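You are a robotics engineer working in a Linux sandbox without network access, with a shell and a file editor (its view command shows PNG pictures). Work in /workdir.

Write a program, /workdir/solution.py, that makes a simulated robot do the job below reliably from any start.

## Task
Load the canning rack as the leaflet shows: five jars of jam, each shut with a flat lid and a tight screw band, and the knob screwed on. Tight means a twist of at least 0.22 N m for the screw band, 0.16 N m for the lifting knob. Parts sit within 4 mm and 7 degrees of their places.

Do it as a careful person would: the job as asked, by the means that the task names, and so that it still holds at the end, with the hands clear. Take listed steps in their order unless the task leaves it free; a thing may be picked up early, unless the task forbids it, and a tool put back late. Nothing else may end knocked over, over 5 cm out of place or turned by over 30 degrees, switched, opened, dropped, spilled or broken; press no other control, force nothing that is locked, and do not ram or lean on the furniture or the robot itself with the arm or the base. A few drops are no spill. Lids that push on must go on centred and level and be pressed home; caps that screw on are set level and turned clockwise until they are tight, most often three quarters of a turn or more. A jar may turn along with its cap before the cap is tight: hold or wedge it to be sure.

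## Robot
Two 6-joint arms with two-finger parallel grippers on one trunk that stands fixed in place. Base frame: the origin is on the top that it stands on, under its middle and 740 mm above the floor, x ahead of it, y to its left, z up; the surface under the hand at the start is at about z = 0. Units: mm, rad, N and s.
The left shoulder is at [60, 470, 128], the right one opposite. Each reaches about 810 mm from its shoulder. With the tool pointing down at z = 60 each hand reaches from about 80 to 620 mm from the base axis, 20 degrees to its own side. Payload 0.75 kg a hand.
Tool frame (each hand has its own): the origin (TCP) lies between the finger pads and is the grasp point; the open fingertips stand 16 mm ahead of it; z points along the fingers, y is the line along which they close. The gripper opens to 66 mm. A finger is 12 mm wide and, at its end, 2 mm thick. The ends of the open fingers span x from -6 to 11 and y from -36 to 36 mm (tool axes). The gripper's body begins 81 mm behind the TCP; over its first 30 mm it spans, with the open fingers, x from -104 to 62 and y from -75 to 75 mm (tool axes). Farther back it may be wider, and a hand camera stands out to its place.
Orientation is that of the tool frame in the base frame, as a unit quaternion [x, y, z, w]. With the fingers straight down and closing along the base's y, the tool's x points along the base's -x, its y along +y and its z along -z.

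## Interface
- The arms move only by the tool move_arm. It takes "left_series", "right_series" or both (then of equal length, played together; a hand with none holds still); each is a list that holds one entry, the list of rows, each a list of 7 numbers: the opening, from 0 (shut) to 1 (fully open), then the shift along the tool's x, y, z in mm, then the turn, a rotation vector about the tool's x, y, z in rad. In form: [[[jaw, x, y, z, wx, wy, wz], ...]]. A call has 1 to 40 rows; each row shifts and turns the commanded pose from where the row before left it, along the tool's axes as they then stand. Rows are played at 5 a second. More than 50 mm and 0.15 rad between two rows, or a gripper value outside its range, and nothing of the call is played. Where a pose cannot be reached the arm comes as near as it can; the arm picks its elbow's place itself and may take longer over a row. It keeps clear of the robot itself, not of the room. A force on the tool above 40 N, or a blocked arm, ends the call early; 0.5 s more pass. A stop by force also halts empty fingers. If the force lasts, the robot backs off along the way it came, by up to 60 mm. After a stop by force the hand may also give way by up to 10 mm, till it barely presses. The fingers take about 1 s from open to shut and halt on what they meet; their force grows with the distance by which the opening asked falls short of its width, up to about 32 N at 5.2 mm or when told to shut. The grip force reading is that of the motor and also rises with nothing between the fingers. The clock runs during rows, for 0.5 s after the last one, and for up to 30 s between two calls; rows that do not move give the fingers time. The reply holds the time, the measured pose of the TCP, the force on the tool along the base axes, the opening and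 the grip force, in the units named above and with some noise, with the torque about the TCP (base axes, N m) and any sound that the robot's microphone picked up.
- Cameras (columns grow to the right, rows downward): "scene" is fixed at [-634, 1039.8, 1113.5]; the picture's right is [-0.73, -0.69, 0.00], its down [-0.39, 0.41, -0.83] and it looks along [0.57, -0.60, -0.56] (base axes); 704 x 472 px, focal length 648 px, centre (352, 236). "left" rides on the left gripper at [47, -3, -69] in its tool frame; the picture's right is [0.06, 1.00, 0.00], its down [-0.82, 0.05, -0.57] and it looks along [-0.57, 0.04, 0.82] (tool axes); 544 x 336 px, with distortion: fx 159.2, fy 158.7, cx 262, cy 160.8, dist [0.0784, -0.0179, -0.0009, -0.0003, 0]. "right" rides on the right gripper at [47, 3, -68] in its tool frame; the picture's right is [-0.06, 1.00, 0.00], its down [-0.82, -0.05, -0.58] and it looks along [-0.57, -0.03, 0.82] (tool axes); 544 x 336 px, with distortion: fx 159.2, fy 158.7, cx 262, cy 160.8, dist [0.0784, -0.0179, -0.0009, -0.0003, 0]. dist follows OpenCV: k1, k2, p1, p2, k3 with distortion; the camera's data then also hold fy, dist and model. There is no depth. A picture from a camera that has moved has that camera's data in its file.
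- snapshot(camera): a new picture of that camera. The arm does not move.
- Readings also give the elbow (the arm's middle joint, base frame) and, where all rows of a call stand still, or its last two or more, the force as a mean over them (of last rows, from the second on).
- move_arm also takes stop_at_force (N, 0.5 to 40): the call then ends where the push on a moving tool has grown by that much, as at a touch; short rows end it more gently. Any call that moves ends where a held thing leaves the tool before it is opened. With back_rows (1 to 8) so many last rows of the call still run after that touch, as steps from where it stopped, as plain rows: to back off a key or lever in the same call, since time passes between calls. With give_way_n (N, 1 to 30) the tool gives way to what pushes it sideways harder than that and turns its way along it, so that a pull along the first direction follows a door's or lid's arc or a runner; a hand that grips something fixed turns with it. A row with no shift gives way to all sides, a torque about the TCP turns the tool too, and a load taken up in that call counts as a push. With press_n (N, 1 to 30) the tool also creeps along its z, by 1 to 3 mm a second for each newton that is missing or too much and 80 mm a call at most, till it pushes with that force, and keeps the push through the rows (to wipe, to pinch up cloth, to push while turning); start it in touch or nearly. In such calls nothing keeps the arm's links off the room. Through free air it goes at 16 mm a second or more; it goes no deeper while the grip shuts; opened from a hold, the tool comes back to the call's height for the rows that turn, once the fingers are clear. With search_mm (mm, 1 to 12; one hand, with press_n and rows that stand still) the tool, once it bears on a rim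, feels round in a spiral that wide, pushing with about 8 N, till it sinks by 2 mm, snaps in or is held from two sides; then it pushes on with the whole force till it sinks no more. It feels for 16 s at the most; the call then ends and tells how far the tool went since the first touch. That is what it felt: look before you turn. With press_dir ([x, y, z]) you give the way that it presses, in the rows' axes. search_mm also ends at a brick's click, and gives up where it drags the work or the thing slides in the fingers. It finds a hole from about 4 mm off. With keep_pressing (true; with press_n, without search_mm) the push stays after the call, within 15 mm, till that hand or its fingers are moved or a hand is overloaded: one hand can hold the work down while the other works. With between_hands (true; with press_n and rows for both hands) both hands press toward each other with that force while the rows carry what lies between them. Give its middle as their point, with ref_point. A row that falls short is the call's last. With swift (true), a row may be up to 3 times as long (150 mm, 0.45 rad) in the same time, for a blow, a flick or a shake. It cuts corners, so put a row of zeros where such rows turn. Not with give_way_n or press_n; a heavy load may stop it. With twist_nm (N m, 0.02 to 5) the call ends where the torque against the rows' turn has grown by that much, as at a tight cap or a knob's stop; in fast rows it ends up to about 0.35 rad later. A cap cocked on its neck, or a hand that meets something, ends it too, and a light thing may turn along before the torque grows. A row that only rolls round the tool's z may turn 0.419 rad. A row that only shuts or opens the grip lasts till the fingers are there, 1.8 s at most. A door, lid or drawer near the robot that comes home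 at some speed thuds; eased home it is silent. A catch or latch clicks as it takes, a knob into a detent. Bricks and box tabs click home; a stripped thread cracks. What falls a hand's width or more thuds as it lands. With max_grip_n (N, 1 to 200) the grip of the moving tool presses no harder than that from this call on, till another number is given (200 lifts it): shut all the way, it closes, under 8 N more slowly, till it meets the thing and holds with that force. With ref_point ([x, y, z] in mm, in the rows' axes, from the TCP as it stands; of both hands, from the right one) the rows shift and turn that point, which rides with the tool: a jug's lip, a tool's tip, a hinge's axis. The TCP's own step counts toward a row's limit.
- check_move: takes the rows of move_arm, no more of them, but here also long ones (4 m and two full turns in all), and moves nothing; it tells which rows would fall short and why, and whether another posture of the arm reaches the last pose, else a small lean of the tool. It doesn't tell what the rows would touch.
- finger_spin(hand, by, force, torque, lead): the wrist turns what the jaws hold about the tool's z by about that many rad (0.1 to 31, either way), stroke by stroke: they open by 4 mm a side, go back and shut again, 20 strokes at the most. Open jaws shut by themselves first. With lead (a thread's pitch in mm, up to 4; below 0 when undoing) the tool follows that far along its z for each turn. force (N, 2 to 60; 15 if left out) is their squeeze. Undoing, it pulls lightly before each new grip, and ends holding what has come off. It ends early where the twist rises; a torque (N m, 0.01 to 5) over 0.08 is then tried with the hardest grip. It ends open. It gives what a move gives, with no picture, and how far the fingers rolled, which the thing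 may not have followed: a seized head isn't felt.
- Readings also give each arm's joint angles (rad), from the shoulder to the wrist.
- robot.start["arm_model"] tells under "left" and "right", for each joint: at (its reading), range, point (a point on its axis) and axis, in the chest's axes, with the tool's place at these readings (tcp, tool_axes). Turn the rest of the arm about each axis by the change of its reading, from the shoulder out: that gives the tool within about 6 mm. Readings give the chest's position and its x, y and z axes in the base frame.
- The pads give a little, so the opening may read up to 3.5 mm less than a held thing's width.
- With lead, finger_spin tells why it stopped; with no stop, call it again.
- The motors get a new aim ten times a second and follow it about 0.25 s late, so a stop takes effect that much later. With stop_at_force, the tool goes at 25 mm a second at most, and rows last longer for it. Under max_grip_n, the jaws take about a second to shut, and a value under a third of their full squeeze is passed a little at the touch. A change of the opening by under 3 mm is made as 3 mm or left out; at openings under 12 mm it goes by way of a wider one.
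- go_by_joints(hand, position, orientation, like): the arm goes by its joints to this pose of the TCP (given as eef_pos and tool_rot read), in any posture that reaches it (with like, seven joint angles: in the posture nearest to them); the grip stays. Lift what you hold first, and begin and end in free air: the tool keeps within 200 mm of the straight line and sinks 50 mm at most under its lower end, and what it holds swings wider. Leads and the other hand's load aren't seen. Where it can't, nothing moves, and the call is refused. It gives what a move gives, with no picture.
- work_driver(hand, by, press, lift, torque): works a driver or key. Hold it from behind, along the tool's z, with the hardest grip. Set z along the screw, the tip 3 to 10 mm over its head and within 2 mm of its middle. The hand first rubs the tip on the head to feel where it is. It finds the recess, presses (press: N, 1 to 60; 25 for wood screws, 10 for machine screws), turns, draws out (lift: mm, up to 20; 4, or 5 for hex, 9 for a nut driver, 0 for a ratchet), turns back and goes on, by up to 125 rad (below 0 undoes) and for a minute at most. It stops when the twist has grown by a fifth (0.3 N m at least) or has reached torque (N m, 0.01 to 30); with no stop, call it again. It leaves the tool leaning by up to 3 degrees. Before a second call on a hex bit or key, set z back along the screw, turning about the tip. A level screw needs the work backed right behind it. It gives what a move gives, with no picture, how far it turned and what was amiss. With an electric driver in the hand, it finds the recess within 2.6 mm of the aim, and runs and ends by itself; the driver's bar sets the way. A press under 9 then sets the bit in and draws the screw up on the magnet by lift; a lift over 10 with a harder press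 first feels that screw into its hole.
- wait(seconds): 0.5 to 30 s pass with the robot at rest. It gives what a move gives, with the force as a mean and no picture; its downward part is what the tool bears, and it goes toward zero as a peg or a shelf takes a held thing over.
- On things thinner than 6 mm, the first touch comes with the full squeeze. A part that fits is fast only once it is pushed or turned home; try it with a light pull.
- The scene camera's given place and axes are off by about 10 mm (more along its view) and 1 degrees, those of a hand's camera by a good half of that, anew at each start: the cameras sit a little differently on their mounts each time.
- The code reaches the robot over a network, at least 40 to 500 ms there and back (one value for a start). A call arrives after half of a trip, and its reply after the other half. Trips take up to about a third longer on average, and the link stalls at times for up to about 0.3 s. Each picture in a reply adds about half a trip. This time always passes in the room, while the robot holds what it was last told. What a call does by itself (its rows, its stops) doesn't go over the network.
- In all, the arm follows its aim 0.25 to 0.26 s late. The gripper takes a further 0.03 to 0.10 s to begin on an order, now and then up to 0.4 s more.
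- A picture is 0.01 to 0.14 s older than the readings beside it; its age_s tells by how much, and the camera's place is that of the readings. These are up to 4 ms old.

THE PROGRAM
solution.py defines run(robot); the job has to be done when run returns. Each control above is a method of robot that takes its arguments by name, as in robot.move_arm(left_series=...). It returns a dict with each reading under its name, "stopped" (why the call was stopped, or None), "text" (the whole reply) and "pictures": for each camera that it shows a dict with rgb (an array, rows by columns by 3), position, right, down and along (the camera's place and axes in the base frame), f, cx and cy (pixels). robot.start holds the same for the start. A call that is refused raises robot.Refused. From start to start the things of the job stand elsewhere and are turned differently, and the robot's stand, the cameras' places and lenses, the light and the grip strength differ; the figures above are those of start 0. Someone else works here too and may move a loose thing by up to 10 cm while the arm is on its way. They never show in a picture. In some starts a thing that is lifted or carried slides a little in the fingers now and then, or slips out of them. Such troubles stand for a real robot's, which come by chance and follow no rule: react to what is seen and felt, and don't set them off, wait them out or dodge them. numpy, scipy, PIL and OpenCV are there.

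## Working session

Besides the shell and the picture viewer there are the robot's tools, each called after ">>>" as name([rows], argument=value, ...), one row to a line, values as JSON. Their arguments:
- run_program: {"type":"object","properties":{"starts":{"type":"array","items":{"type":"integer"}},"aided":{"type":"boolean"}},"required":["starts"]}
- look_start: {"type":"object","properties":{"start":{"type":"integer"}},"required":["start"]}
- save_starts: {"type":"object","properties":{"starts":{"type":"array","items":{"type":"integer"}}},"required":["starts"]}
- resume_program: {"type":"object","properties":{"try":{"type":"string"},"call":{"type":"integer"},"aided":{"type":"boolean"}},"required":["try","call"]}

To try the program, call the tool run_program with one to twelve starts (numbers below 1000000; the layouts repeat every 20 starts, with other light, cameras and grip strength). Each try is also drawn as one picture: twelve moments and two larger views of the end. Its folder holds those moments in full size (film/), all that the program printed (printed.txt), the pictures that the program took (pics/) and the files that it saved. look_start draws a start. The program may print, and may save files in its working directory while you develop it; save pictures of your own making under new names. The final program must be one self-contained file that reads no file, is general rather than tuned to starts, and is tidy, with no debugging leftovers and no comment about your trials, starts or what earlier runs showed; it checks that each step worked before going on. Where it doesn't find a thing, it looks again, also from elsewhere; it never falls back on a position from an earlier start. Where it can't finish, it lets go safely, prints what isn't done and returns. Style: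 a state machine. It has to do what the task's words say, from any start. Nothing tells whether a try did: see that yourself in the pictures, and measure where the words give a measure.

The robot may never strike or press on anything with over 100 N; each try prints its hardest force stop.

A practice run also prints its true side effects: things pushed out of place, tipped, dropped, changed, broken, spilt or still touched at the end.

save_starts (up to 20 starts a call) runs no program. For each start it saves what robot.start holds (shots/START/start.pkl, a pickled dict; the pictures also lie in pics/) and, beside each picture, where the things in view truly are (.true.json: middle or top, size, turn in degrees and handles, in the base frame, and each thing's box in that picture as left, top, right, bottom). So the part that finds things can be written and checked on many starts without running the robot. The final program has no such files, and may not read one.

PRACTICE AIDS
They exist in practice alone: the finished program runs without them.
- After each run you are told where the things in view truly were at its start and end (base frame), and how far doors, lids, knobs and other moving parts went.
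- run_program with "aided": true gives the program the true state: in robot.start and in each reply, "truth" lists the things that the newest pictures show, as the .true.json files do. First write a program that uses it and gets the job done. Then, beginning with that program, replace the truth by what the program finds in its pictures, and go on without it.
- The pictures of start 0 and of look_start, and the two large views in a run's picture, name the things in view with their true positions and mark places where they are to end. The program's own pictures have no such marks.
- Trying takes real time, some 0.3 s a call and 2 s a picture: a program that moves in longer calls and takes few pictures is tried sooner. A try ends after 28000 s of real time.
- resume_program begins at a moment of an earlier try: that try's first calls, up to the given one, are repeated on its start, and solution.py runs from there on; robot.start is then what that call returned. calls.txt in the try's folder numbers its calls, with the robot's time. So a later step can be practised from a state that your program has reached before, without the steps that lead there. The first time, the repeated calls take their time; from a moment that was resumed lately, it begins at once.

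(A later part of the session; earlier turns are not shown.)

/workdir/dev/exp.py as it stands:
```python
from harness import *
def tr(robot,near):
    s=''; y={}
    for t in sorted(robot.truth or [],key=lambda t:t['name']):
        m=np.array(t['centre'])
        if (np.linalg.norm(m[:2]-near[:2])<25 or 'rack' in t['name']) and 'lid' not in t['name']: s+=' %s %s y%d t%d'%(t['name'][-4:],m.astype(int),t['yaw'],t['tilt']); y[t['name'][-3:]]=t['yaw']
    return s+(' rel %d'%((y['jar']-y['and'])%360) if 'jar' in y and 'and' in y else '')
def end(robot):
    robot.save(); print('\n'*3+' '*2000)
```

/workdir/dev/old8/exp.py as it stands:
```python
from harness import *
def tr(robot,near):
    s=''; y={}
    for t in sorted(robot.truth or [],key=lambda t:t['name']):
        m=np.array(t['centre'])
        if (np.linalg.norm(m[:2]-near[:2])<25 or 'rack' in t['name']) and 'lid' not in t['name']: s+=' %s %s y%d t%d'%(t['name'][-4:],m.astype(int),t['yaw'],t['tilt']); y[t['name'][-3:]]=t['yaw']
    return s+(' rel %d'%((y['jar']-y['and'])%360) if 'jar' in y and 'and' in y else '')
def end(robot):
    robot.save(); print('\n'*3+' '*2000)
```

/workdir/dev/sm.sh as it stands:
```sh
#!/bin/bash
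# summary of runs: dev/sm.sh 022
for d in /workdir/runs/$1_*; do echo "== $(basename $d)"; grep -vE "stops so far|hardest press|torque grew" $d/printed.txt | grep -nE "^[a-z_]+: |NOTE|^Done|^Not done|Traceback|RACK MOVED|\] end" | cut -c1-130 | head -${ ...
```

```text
                                                                                                                                                                                                                                                                                                                                                                                                                                                                                                                                                                                                                                                                                                                                                                                                                                                                                                                                                                                                                                                                                                                                                                                                                                                                                                                                                                                                                                                                                                                                                                                                                                                                                                                                                                                                                                                                                                                                                                                                                                                                                                                                                                                                                 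                                                                                                                                                                                                                                                                                                                                                                                 .

start 124: the program ran to its end; ended at 1400 s after 930 calls; force stops 0; side effects: none; picture: runs/024_start124/film.png
truly, at the start (base frame, mm): canning rack middle [338.0, -25.0, 50.0], turned -84.0 degrees; canning jar middle [186.0, -191.0, 39.0], turned 78.0 degrees; flat lid middle [240.0, 156.0, 19.0], turned 92.0 degrees; canning jar middle [323.0, -209.0, 41.0], turned 86.0 degrees; flat lid middle [324.0, 159.0, 19.0], turned 92.0 degrees; canning jar middle [409.0, -215.0, 41.0], turned 86.0 degrees; flat lid middle [408.0, 162.0, 19.0], turned 92.0 degrees; canning jar middle [258.0, -348.0, 38.0], turned 12.0 degrees; flat lid middle [237.0, 238.0, 19.0], turned 92.0 degrees; canning jar middle [355.0, -313.0, 41.0], turned 136.0 degrees; flat lid middle [321.0, 241.0, 19.0], turned 92.0 degrees; screw band middle [234.0, 320.0, 16.0], turned 92.0 degrees; screw band middle [318.0, 323.0, 16.0], turned 92.0 degrees; screw band middle [406.0, 282.0, 16.0], turned 123.0 degrees; screw band middle [225.0, 447.0, 14.0], turned -83.0 degrees; screw band middle [318.0, 451.0, 14.0], turned -28.0 degrees
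truly, at the end (base frame, mm): canning rack middle [199.0, -45.0, 50.0], turned -127.0 degrees; canning jar middle [256.0, -7.0, 39.0], turned -44.0 degrees; flat lid middle [129.0, -42.0, 72.0], turned -67.0 degrees; canning jar middle [177.0, 22.0, 39.0], turned 49.0 degrees; flat lid middle [178.0, -109.0, 72.0], turned -55.0 degrees; canning jar middle [255.0, -87.0, 39.0], turned -8.0 degrees; flat lid middle [177.0, 22.0, 72.0], turned -83.0 degrees; canning jar middle [177.0, -109.0, 39.0], turned -79.0 degrees; flat lid middle [256.0, -7.0, 72.0], turned -72.0 degrees; canning jar middle [129.0, -42.0, 39.0], turned 1.0 degrees; flat lid middle [255.0, -87.0, 72.0], turned -79.0 degrees; screw band middle [177.0, -109.0, 69.0], turned 155.0 degrees; screw band middle [255.0, -87.0, 69.0], turned 139.0 degrees; screw band middle [129.0, -42.0, 69.0], turned -142.0 degrees; screw band middle [177.0, 22.0, 69.0], turned -41.0 degrees; screw band middle [256.0, -7.0, 69.0], turned 32.0 degrees
                                                                                                                                                                                                                                                                                                                                                                                                                                                                                                                                                                                                                                                                                                                                                                                                                                                                                                                                                                                                                                                                                                                                                                                                                                                                                                                                                                                                                                      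                                                                                                                                                                                                                                                                                                                                                                                                                                                                                                                                                                                                                                                                                                                                                                                                                                                                                                                                                                                                                                                                                                                                                            .

start 125: the program ran to its end; ended at 1542 s after 864 calls; force stops 0; side effects: none; picture: runs/024_start125/film.png
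truly, at the start (base frame, mm): canning rack middle [366.0, -64.0, 50.0], turned -92.0 degrees; canning jar middle [255.0, -227.0, 41.0], turned 40.0 degrees; flat lid middle [291.0, 107.0, 19.0], turned 90.0 degrees; canning jar middle [365.0, -247.0, 41.0], turned 93.0 degrees; flat lid middle [375.0, 107.0, 19.0], turned 90.0 degrees; canning jar middle [477.0, -254.0, 41.0], turned 134.0 degrees; flat lid middle [459.0, 107.0, 19.0], turned 90.0 degrees; canning jar middle [229.0, -376.0, 37.0], turned -144.0 degrees; flat lid middle [291.0, 189.0, 19.0], turned 90.0 degrees; canning jar middle [357.0, -361.0, 41.0], turned -107.0 degrees; flat lid middle [375.0, 189.0, 19.0], turned 90.0 degrees; screw band middle [275.0, 284.0, 16.0], turned -150.0 degrees; screw band middle [375.0, 271.0, 16.0], turned 90.0 degrees; screw band middle [473.0, 205.0, 16.0], turned 57.0 degrees; screw band middle [513.0, 314.0, 13.0], turned 52.0 degrees; screw band middle [380.0, 384.0, 16.0], turned -97.0 degrees
truly, at the end (base frame, mm): canning rack middle [206.0, -42.0, 50.0], turned -118.0 degrees; canning jar middle [254.0, 6.0, 39.0], turned -79.0 degrees; flat lid middle [138.0, -52.0, 72.0], turned -40.0 degrees; canning jar middle [176.0, 19.0, 39.0], turned 31.0 degrees; flat lid middle [254.0, 7.0, 72.0], turned -50.0 degrees; canning jar middle [137.0, -52.0, 39.0], turned 20.0 degrees; flat lid middle [177.0, 19.0, 72.0], turned -80.0 degrees; canning jar middle [195.0, -109.0, 39.0], turned 16.0 degrees; flat lid middle [195.0, -110.0, 72.0], turned -50.0 degrees; canning jar middle [267.0, -73.0, 39.0], turned -178.0 degrees; flat lid middle [267.0, -74.0, 72.0], turned -67.0 degrees; screw band middle [195.0, -109.0, 69.0], turned -34.0 degrees; screw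 band middle [267.0, -73.0, 69.0], turned 140.0 degrees; screw band middle [137.0, -52.0, 69.0], turned 168.0 degrees; screw band middle [176.0, 19.0, 69.0], turned 127.0 degrees; screw band middle [254.0, 6.0, 69.0], turned 18.0 degrees
                                                                                                                                                                                                                                                                                                                                                                                                                                                                                                                                                                                                                                                                                                                                                                                                                                                                                                                                                                                                                                                                                                                                                                                                                                                                                                                                                                                                                                                                                                                                                                                                                                                                                                                                                                                                                                                                                                                                                                                                                                                                                                                                                                                                                                                  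                                                                                                                                                                                                                                                                                                                                                .

start 126: the program ran to its end; ended at 1427 s after 821 calls; force stops 0; side effects: none; picture: runs/024_start126/film.png
truly, at the start (base frame, mm): canning rack middle [375.0, -65.0, 50.0], turned -90.0 degrees; canning jar middle [292.0, -241.0, 41.0], turned 78.0 degrees; flat lid middle [286.0, 103.0, 19.0], turned 91.0 degrees; canning jar middle [376.0, -259.0, 41.0], turned 78.0 degrees; flat lid middle [370.0, 104.0, 19.0], turned 91.0 degrees; canning jar middle [461.0, -276.0, 41.0], turned 78.0 degrees; flat lid middle [454.0, 105.0, 19.0], turned 91.0 degrees; canning jar middle [275.0, -325.0, 41.0], turned 78.0 degrees; flat lid middle [285.0, 185.0, 19.0], turned 91.0 degrees; canning jar middle [359.0, -343.0, 41.0], turned 78.0 degrees; flat lid middle [369.0, 186.0, 19.0], turned 91.0 degrees; screw band middle [285.0, 267.0, 16.0], turned 91.0 degrees; screw band middle [459.0, 180.0, 16.0], turned 157.0 degrees; screw band middle [443.0, 263.0, 16.0], turned 11.0 degrees; screw band middle [312.0, 339.0, 16.0], turned 4.0 degrees; screw band middle [396.0, 364.0, 16.0], turned -24.0 degrees
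truly, at the end (base frame, mm): canning rack middle [210.0, -46.0, 50.0], turned -119.0 degrees; canning jar middle [261.0, 0.0, 39.0], turned -28.0 degrees; flat lid middle [195.0, -114.0, 72.0], turned -51.0 degrees; canning jar middle [182.0, 16.0, 39.0], turned 66.0 degrees; flat lid middle [270.0, -80.0, 72.0], turned -74.0 degrees; canning jar middle [195.0, -114.0, 39.0], turned -8.0 degrees; flat lid middle [182.0, 15.0, 72.0], turned -66.0 degrees; canning jar middle [271.0, -80.0, 39.0], turned 19.0 degrees; canning jar middle [141.0, -53.0, 39.0], turned -48.0 degrees; flat lid middle [142.0, -52.0, 72.0], turned -83.0 degrees; screw band middle [195.0, -114.0, 69.0], turned -126.0 degrees; screw band middle [141.0, -53.0, 69.0], turned -107.0 degrees; screw band middle [271.0, -80.0, 69.0], turned 52.0 degrees; screw band middle [261.0, 0.0, 69.0], turned 95.0 degrees; screw band middle [182.0, 16.0, 69.0], turned 93.0 degrees; lifting knob middle [210.0, -46.0, 105.0], turned -103.0 degrees
                                                                                                                                                                                                                                                                                                                                                                                                                                                                                                                                                                                                                                                                                                                                                                                                                                                                                                                                                                                                                                                                                                                                                                                                                                                                                                                                                                                                                                 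                                                                                                                                                                                                                                                                                                                                                                                                                                                                                                                                                                                                                                                                                                                                                                                                                                                                                                                                                                                                                                                                                                                                                                 .

start 128: the program ran to its end; ended at 1664 s after 932 calls; force stops 0; side effects: none; picture: runs/024_start128/film.png
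truly, at the start (base frame, mm): canning rack middle [356.0, -71.0, 50.0], turned -86.0 degrees; canning jar middle [261.0, -253.0, 41.0], turned 7.0 degrees; flat lid middle [291.0, 107.0, 19.0], turned 90.0 degrees; canning jar middle [383.0, -268.0, 41.0], turned 85.0 degrees; flat lid middle [375.0, 107.0, 19.0], turned 90.0 degrees; canning jar middle [473.0, -258.0, 41.0], turned -25.0 degrees; flat lid middle [459.0, 107.0, 19.0], turned 90.0 degrees; canning jar middle [246.0, -397.0, 39.0], turned 164.0 degrees; flat lid middle [291.0, 189.0, 19.0], turned 90.0 degrees; canning jar middle [376.0, -353.0, 41.0], turned 85.0 degrees; flat lid middle [375.0, 189.0, 19.0], turned 90.0 degrees; screw band middle [291.0, 271.0, 16.0], turned 90.0 degrees; screw band middle [394.0, 285.0, 16.0], turned 60.0 degrees; screw band middle [508.0, 291.0, 14.0], turned -131.0 degrees; screw band middle [303.0, 397.0, 14.0], turned -7.0 degrees; screw band middle [400.0, 399.0, 14.0], turned -83.0 degrees
truly, at the end (base frame, mm): canning rack middle [215.0, -29.0, 50.0], turned -118.0 degrees; canning jar middle [265.0, 20.0, 39.0], turned -105.0 degrees; flat lid middle [278.0, -61.0, 72.0], turned -50.0 degrees; canning jar middle [185.0, 34.0, 39.0], turned 16.0 degrees; flat lid middle [148.0, -38.0, 72.0], turned -84.0 degrees; canning jar middle [277.0, -61.0, 39.0], turned -93.0 degrees; flat lid middle [265.0, 20.0, 72.0], turned -64.0 degrees; canning jar middle [205.0, -96.0, 39.0], turned 83.0 degrees; flat lid middle [186.0, 33.0, 72.0], turned -60.0 degrees; canning jar middle [147.0, -38.0, 39.0], turned -6.0 degrees; flat lid middle [205.0, -97.0, 72.0], turned -62.0 degrees; screw band middle [205.0, -96.0, 69.0], turned -157.0 degrees; screw band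 middle [277.0, -61.0, 69.0], turned 153.0 degrees; screw band middle [185.0, 34.0, 69.0], turned -33.0 degrees; screw band middle [265.0, 20.0, 69.0], turned 66.0 degrees; screw band middle [147.0, -38.0, 69.0], turned -5.0 degrees
                                                                                                                                                                                                                                                                                                                                                                                                                                                                                                                                                                                                                                                                                                                                                                                                                                                                                                                                                                                                                                                                                                                                                                                                                                                                                                                                                                                                                                                                                                                                                                                                                                                                                                                                                                                                                                                                                                                                                                                                                                                                                                                                                                                                                                                       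                                                                                                                                                                                                                                                                                                                                           .

start 129: the program ran to its end; ended at 1367 s after 809 calls; force stops 0; side effects: none; picture: runs/024_start129/film.png
truly, at the start (base frame, mm): canning rack middle [369.0, -68.0, 50.0], turned -95.0 degrees; canning jar middle [295.0, -250.0, 41.0], turned 90.0 degrees; flat lid middle [286.0, 101.0, 19.0], turned 89.0 degrees; canning jar middle [381.0, -250.0, 41.0], turned 90.0 degrees; flat lid middle [370.0, 99.0, 19.0], turned 89.0 degrees; canning jar middle [471.0, -278.0, 41.0], turned 61.0 degrees; flat lid middle [454.0, 98.0, 19.0], turned 89.0 degrees; canning jar middle [295.0, -336.0, 41.0], turned 90.0 degrees; flat lid middle [288.0, 183.0, 19.0], turned 89.0 degrees; canning jar middle [378.0, -369.0, 41.0], turned 32.0 degrees; flat lid middle [372.0, 181.0, 19.0], turned 89.0 degrees; screw band middle [289.0, 292.0, 16.0], turned 167.0 degrees; screw band middle [373.0, 263.0, 16.0], turned 89.0 degrees; screw band middle [482.0, 281.0, 16.0], turned -173.0 degrees; screw band middle [237.0, 399.0, 12.0], turned -10.0 degrees; screw band middle [482.0, 369.0, 14.0], turned -47.0 degrees
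truly, at the end (base frame, mm): canning rack middle [204.0, -32.0, 50.0], turned -118.0 degrees; canning jar middle [173.0, 30.0, 39.0], turned 41.0 degrees; flat lid middle [135.0, -42.0, 72.0], turned -47.0 degrees; canning jar middle [266.0, -63.0, 39.0], turned 20.0 degrees; flat lid middle [253.0, 17.0, 72.0], turned -62.0 degrees; canning jar middle [135.0, -42.0, 39.0], turned -33.0 degrees; flat lid middle [173.0, 30.0, 72.0], turned -73.0 degrees; canning jar middle [253.0, 16.0, 39.0], turned 67.0 degrees; flat lid middle [193.0, -100.0, 72.0], turned -47.0 degrees; canning jar middle [193.0, -99.0, 39.0], turned -39.0 degrees; flat lid middle [265.0, -63.0, 72.0], turned -72.0 degrees; screw band middle [193.0, -99.0, 69.0], turned -76.0 degrees; screw band middle [266.0, -63.0, 69.0], turned 138.0 degrees; screw band middle [135.0, -42.0, 69.0], turned -65.0 degrees; screw band middle [173.0, 30.0, 69.0], turned 81.0 degrees; screw band middle [253.0, 16.0, 69.0], turned 57.0 degrees
                                                                                                                                                                                                                                                                                                                                                                                                                                                                                                                                                                                                                                                                                                                                                                                                                                                                                                                                                                                                                                                                                                                                                                                                                                                                                                                                                                                                                                         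                                                                                                                                                                                                                                                                                                                                                                                                                                                                                                                                                                                                                                                                                                                                                                                                                                                                                                                                                                                                                                                                                                                                                         .

start 130: the program ran to its end; ended at 900 s after 600 calls; force stops 0; side effects: none; picture: runs/024_start130/film.png
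truly, at the start (base frame, mm): canning rack middle [394.0, -55.0, 50.0], turned -90.0 degrees; canning jar middle [274.0, -243.0, 41.0], turned 90.0 degrees; flat lid middle [286.0, 110.0, 19.0], turned 88.0 degrees; canning jar middle [360.0, -243.0, 41.0], turned 90.0 degrees; flat lid middle [370.0, 106.0, 19.0], turned 88.0 degrees; canning jar middle [446.0, -242.0, 41.0], turned 90.0 degrees; flat lid middle [454.0, 103.0, 19.0], turned 88.0 degrees; canning jar middle [242.0, -345.0, 41.0], turned 140.0 degrees; flat lid middle [289.0, 192.0, 19.0], turned 88.0 degrees; canning jar middle [397.0, -329.0, 41.0], turned -122.0 degrees; flat lid middle [373.0, 188.0, 19.0], turned 88.0 degrees; screw band middle [292.0, 273.0, 16.0], turned 88.0 degrees; screw band middle [413.0, 267.0, 16.0], turned 29.0 degrees; screw band middle [509.0, 212.0, 13.0], turned -56.0 degrees; screw band middle [280.0, 365.0, 16.0], turned -82.0 degrees; screw band middle [442.0, 392.0, 15.0], turned 14.0 degrees
truly, at the end (base frame, mm): canning rack middle [214.0, -36.0, 50.0], turned -113.0 degrees; canning jar middle [258.0, 14.0, 39.0], turned -9.0 degrees; flat lid middle [206.0, -104.0, 72.0], turned -38.0 degrees; canning jar middle [178.0, 24.0, 39.0], turned 136.0 degrees; flat lid middle [278.0, -65.0, 72.0], turned -63.0 degrees; canning jar middle [145.0, -52.0, 39.0], turned -39.0 degrees; flat lid middle [179.0, 24.0, 72.0], turned -77.0 degrees; canning jar middle [278.0, -65.0, 39.0], turned 83.0 degrees; flat lid middle [144.0, -52.0, 72.0], turned -75.0 degrees; canning jar middle [206.0, -104.0, 39.0], turned 162.0 degrees; flat lid middle [258.0, 14.0, 72.0], turned -54.0 degrees; screw band middle [206.0, -104.0, 69.0], turned -152.0 degrees; screw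 band middle [278.0, -65.0, 69.0], turned 129.0 degrees; screw band middle [145.0, -52.0, 69.0], turned 41.0 degrees; screw band middle [258.0, 14.0, 69.0], turned 15.0 degrees; screw band middle [178.0, 24.0, 69.0], turned 101.0 degrees
                                                                                                                                                                                                                                                                                                                                                                                                                                                                                                                                                                                                                                                                                                                                                                                                                                                                                                                                                                                                                                                                                                                                                                                                                                                                                                                                                                                                                                                                                                                                                                                                                                                                                                                                                                                                                                                                                                                                                                                                                                                                                                                                                                                                                                                  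                                                                                                                                                                                                                                                                                                                                                .

start 133: the program ran to its end; ended at 1294 s after 812 calls; force stops 0; side effects: none; picture: runs/024_start133/film.png
truly, at the start (base frame, mm): canning rack middle [383.0, -65.0, 50.0], turned -93.0 degrees; canning jar middle [292.0, -276.0, 41.0], turned -146.0 degrees; flat lid middle [295.0, 103.0, 19.0], turned 95.0 degrees; canning jar middle [393.0, -266.0, 41.0], turned 81.0 degrees; flat lid middle [378.0, 110.0, 19.0], turned 95.0 degrees; canning jar middle [478.0, -279.0, 41.0], turned 81.0 degrees; flat lid middle [462.0, 116.0, 19.0], turned 95.0 degrees; canning jar middle [243.0, -384.0, 38.0], turned 46.0 degrees; flat lid middle [288.0, 184.0, 19.0], turned 95.0 degrees; canning jar middle [380.0, -351.0, 41.0], turned 81.0 degrees; flat lid middle [372.0, 191.0, 19.0], turned 95.0 degrees; screw band middle [474.0, 197.0, 16.0], turned -50.0 degrees; screw band middle [310.0, 272.0, 16.0], turned 168.0 degrees; screw band middle [473.0, 297.0, 16.0], turned -120.0 degrees; screw band middle [282.0, 377.0, 16.0], turned -171.0 degrees; screw band middle [435.0, 404.0, 14.0], turned 140.0 degrees
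truly, at the end (base frame, mm): canning rack middle [202.0, -28.0, 50.0], turned -120.0 degrees; canning jar middle [253.0, 18.0, 39.0], turned 102.0 degrees; flat lid middle [263.0, -62.0, 72.0], turned -40.0 degrees; canning jar middle [174.0, 34.0, 39.0], turned 44.0 degrees; flat lid middle [133.0, -34.0, 72.0], turned -74.0 degrees; canning jar middle [188.0, -94.0, 39.0], turned -8.0 degrees; flat lid middle [173.0, 34.0, 72.0], turned -56.0 degrees; canning jar middle [263.0, -62.0, 39.0], turned -2.0 degrees; flat lid middle [188.0, -94.0, 72.0], turned -68.0 degrees; canning jar middle [133.0, -34.0, 39.0], turned -7.0 degrees; flat lid middle [252.0, 18.0, 72.0], turned -61.0 degrees; screw band middle [253.0, 18.0, 69.0], turned -7.0 degrees; screw band middle [188.0, -94.0, 69.0], turned -80.0 degrees; screw band middle [133.0, -34.0, 69.0], turned -25.0 degrees; screw band middle [263.0, -62.0, 69.0], turned -85.0 degrees; screw band middle [174.0, 34.0, 69.0], turned -99.0 degrees
                                                                                                                                                                                                                                                                                                                                                                                                                                                                                                                                                                                                                                                                                                                                                                                                                                                                                                                                                                                                                                                                                                                                                                                                                                                                                                                                                                                                                                          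                                                                                                                                                                                                                                                                                                                                                                                                                                                                                                                                                                                                                                                                                                                                                                                                                                                                                                                                                                                                                                                                                                                                                        .

start 135: the program ran to its end; ended at 1270 s after 760 calls; force stops 0; side effects: none; picture: runs/024_start135/film.png
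truly, at the start (base frame, mm): canning rack middle [325.0, -15.0, 50.0], turned -90.0 degrees; canning jar middle [249.0, -170.0, 41.0], turned -53.0 degrees; flat lid middle [243.0, 151.0, 19.0], turned 87.0 degrees; canning jar middle [363.0, -215.0, 41.0], turned 17.0 degrees; flat lid middle [326.0, 147.0, 19.0], turned 87.0 degrees; canning jar middle [344.0, -336.0, 39.0], turned -101.0 degrees; flat lid middle [410.0, 143.0, 19.0], turned 87.0 degrees; canning jar middle [235.0, -346.0, 37.0], turned 22.0 degrees; flat lid middle [247.0, 233.0, 19.0], turned 87.0 degrees; canning jar middle [446.0, -345.0, 37.0], turned 109.0 degrees; flat lid middle [330.0, 229.0, 19.0], turned 87.0 degrees; screw band middle [250.0, 315.0, 16.0], turned 87.0 degrees; screw band middle [334.0, 311.0, 16.0], turned 87.0 degrees; screw band middle [419.0, 340.0, 16.0], turned 133.0 degrees; screw band middle [254.0, 397.0, 16.0], turned 87.0 degrees; screw band middle [338.0, 393.0, 16.0], turned 87.0 degrees
truly, at the end (base frame, mm): canning rack middle [203.0, -36.0, 50.0], turned -120.0 degrees; canning jar middle [254.0, 12.0, 39.0], turned -180.0 degrees; flat lid middle [191.0, -103.0, 72.0], turned -38.0 degrees; canning jar middle [173.0, 26.0, 39.0], turned -45.0 degrees; flat lid middle [265.0, -70.0, 72.0], turned -67.0 degrees; canning jar middle [135.0, -43.0, 39.0], turned 146.0 degrees; flat lid middle [135.0, -43.0, 72.0], turned -80.0 degrees; canning jar middle [264.0, -70.0, 39.0], turned -37.0 degrees; canning jar middle [190.0, -103.0, 39.0], turned 39.0 degrees; flat lid middle [254.0, 11.0, 72.0], turned -76.0 degrees; screw band middle [190.0, -103.0, 69.0], turned 161.0 degrees; screw band middle [264.0, -70.0, 69.0], turned -169.0 degrees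; screw band middle [135.0, -43.0, 69.0], turned -141.0 degrees; screw band middle [173.0, 26.0, 69.0], turned 174.0 degrees; screw band middle [254.0, 12.0, 69.0], turned -172.0 degrees; lid board middle [332.0, 270.0, 8.0], turned -93.0 degrees
                                                                                                                                                                                                                                                                                                                                                                                                                                                                                                                                                                                                                                                                                                                                                                                                                                                                                                                                                                                                                                                                                                                                                                                                                                                                                                                                                                                                                                                                                                                                                                                                                                                                                                                                                                                                                                                                                                                                                                                                                                                                                                                                                                                                                                         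                                                                                                                                                                                                                                                                                                                                                         .

start 136: the program ran to its end; ended at 1600 s after 842 calls; force stops 0; side effects: none; picture: runs/024_start136/film.png
truly, at the start (base frame, mm): canning rack middle [226.0, -37.0, 50.0], turned 0.0 degrees; canning jar middle [444.0, -346.0, 37.0], turned -34.0 degrees; flat lid middle [233.0, 164.0, 19.0], turned 83.0 degrees; canning jar middle [315.0, -211.0, 41.0], turned 96.0 degrees; flat lid middle [316.0, 153.0, 19.0], turned 83.0 degrees; canning jar middle [400.0, -203.0, 41.0], turned 96.0 degrees; flat lid middle [399.0, 142.0, 19.0], turned 83.0 degrees; canning jar middle [237.0, -305.0, 41.0], turned 96.0 degrees; flat lid middle [243.0, 245.0, 19.0], turned 83.0 degrees; canning jar middle [354.0, -311.0, 41.0], turned 0.0 degrees; flat lid middle [327.0, 234.0, 19.0], turned 83.0 degrees; screw band middle [264.0, 343.0, 16.0], turned -59.0 degrees; screw band middle [350.0, 348.0, 16.0], turned -6.0 degrees; screw band middle [425.0, 238.0, 16.0], turned 178.0 degrees; screw band middle [345.0, 439.0, 15.0], turned 132.0 degrees; screw band middle [444.0, 376.0, 16.0], turned 173.0 degrees
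truly, at the end (base frame, mm): canning rack middle [208.0, -38.0, 50.0], turned 30.0 degrees; canning jar middle [202.0, -105.0, 39.0], turned -105.0 degrees; flat lid middle [255.0, 12.0, 72.0], turned -59.0 degrees; canning jar middle [255.0, 12.0, 39.0], turned -15.0 degrees; flat lid middle [201.0, -105.0, 72.0], turned -86.0 degrees; canning jar middle [173.0, 22.0, 39.0], turned 50.0 degrees; flat lid middle [173.0, 22.0, 72.0], turned -68.0 degrees; canning jar middle [273.0, -65.0, 39.0], turned 30.0 degrees; flat lid middle [141.0, -51.0, 72.0], turned -75.0 degrees; canning jar middle [141.0, -50.0, 39.0], turned -113.0 degrees; flat lid middle [272.0, -65.0, 72.0], turned -75.0 degrees; screw band middle [202.0, -105.0, 69.0], turned 48.0 degrees; screw band middle [273.0, -65.0, 69.0], turned 74.0 degrees; screw band middle [255.0, 12.0, 69.0], turned -34.0 degrees; screw band middle [173.0, 22.0, 69.0], turned -162.0 degrees; screw band middle [141.0, -50.0, 69.0], turned -92.0 degrees
                                                                                                                                                                                                                                                                                                                                                                                                                                                                                                                                                                                                                                                                                                                                                                                                                                                                                                                                                                                                                                                                                                                                                                                                                                                                                                                                                                                                                                     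                                                                                                                                                                                                                                                                                                                                                                                                                                                                                                                                                                                                                                                                                                                                                                                                                                                                                                                                                                                                                                                                                                                                                             .
```

```bash
cd /workdir
dev/sm.sh 024 7; grep -h "^    knob [0-9]" runs/024_*/printed.txt | cut -c1-40 | tr '\n' ';'
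```

```text
== 024_start121
472:Done: five jars are shut tight in the rack, and the knob is screwed on.
473:[768] end [5, 5, 5, 5, 5] 5
== 024_start122
174:    NOTE 270 stopped in row 10 (left hand): the held thing left the tool; the commanded pose is now the measured one
175:place: the left arm stopped on its way: stopped in row 10 (left hand): the held thing left the tool; the commanded pose is now
219:find: no loose lid is to be seen within reach
224:find: no loose lid is to be seen within reach
229:find: no loose lid is to be seen within reach
234:find: no loose lid is to be seen within reach
239:find: no loose lid is to be seen within reach
== 024_start123
487:Done: five jars are shut tight in the rack, and the knob is screwed on.
488:[804] end [5, 5, 5, 5, 5] 5
== 024_start124
23:    NOTE 71 stopped in row 3 (right hand): the held thing left the tool; the commanded pose is now the measured one
24:place: the right arm stopped on its way: stopped in row 3 (right hand): the held thing left the tool; the commanded pose is now
192:    NOTE 291 stopped in row 2 (left hand): the held thing left the tool; the commanded pose is now the measured one
193:place: the left arm stopped on its way: stopped in row 2 (left hand): the held thing left the tool; the commanded pose is now 
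338:place: the band doesn't go into its place
428:pick: the left arm stopped on its way: it fell short
498:tighten: it found no way there; nothing moved
== 024_start125
75:pick: the right arm can't reach [ 216. -376.   95.]
124:pick: the right arm can't reach [ 217. -374.  117.]
133:pick: the right arm can't reach [ 212. -374.   94.]
513:    RACK MOVED [-3.71 -6.23  0.    0.    0.    0.  ]
535:Done: five jars are shut tight in the rack, and the knob is screwed on.
536:[864] end [5, 5, 5, 5, 5] 5
== 024_start126
452:examine_knob: the knob isn't where it was seen
496:Done: five jars are shut tight in the rack, and the knob is screwed on.
497:[821] end [5, 5, 5, 5, 5] 5
== 024_start128
477:find: no loose knob is to be seen within reach
512:    NOTE 874 stopped in row 11 (right hand): the held thing left the tool; the commanded pose is now the measured one
514:screw_knob: the right fingers shut to 0 mm on a thing of 32 mm
522:screw_knob: the rack doesn't show
530:screw_knob: the rack doesn't show
538:screw_knob: the rack doesn't show
546:screw_knob: the rack doesn't show
== 024_start129
414:tighten: it found no way there; nothing moved
452:examine_knob: the knob isn't where it was seen
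498:Done: five jars are shut tight in the rack, and the knob is screwed on.
499:[808] end [5, 5, 5, 5, 5] 5
== 024_start130
374:tighten: the hands have no room at a jar
379:tighten: the hands have no room at a jar
384:tighten: the hands have no room at a jar
389:tighten: the hands have no room at a jar
394:tighten: the hands have no room at a jar
399:tighten: the hands have no room at a jar
404:tighten: the hands have no room at a jar
== 024_start133
158:pick: the lid slipped out of the fingers
235:pick: the band isn't where it was seen
478:screw_knob: the right fingers shut to 23 mm on a thing of 32 mm
484:    RACK MOVED [-3.    8.79  0.    0.    0.   -0.12]
495:Done: five jars are shut tight in the rack, and the knob is screwed on.
496:[812] end [5, 5, 5, 5, 5] 5
== 024_start135
461:Done: five jars are shut tight in the rack, and the knob is screwed on.
462:[760] end [5, 5, 5, 5, 5] 5
== 024_start136
235:place: the rack doesn't show
335:place: the rack doesn't show
524:Done: five jars are shut tight in the rack, and the knob is screwed on.
525:[842] end [5, 5, 5, 5, 5] 5
    knob 37.788804104527166 True;    knob 37.83181157866063 True;    knob 38.063220895946465 True;    knob 37.77486029060532 True;    knob 37.6769850055939 True;    knob 37.73793621532096 True;    knob 37.96971490286725 True;    knob 37.858361424499705 True;    knob 37.60762970811959 True;
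```

```bash
cd /workdir && wc -l dev/p*.py dev/head.txt && cat dev/sm.sh dev/pr.sh dev/full.py dev/res.py
```

```text
  111 dev/p1_base.py
  241 dev/p2_arm.py
  280 dev/p3_view.py
  213 dev/p4_things.py
  177 dev/p5_hand.py
  763 dev/p6_job.py
    7 dev/pics.py
    7 dev/head.txt
 1799 total
#!/bin/bash
# summary of runs: dev/sm.sh 022
for d in /workdir/runs/$1_*; do echo "== $(basename $d)"; grep -vE "stops so far|hardest press|torque grew" $d/printed.txt | grep -nE "^[a-z_]+: |NOTE|^Done|^Not done|Traceback|RACK MOVED|\] end" | cut -c1-130 | head -${2:-14}; done
#!/bin/bash
# dev/pr.sh RUNDIR from to  (line numbers as in sm.sh)
grep -vE "stops so far|hardest press|torque grew" /workdir/runs/$1/printed.txt | sed -n "$2,$3p" | cut -c1-170
import sys; sys.path.insert(0,'/workdir/dev')
from exp import *
def run(robot):
    robot=Recorder(robot); job=Job(robot); loop(job,job.fit_cameras,robot); print(' '*2600+'.')
import sys,os; sys.path.insert(0,'/workdir/dev')
from exp import *
CK='/workdir/runs/022_start112/ck/713.pkl'
def run(robot):
    robot=Recorder(robot); job,name=load(CK,robot)
    for s in job.slots+[job.post]: s.__dict__.setdefault('turned',0.0)
    loop(job,getattr(job,name),robot)
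    h=job.right; p=job.rim(job.post,h)
    for back,z,lean in ((70,170,0.3),(110,140,0.7)):
        a=h.bearing(p[:3,3]); h.fly(h.within_reach(frame(hand_axes(a,lean),p[:3,3]*[1,1,0]-back*level(a)+z*UP)),CLEAR); h.look()
        print('TRUTH',[(t['centre'],t['tilt']) for t in robot.truth or [] if 'knob' in t['name']])
    job.park(h); print(' '*2600+'.')
```

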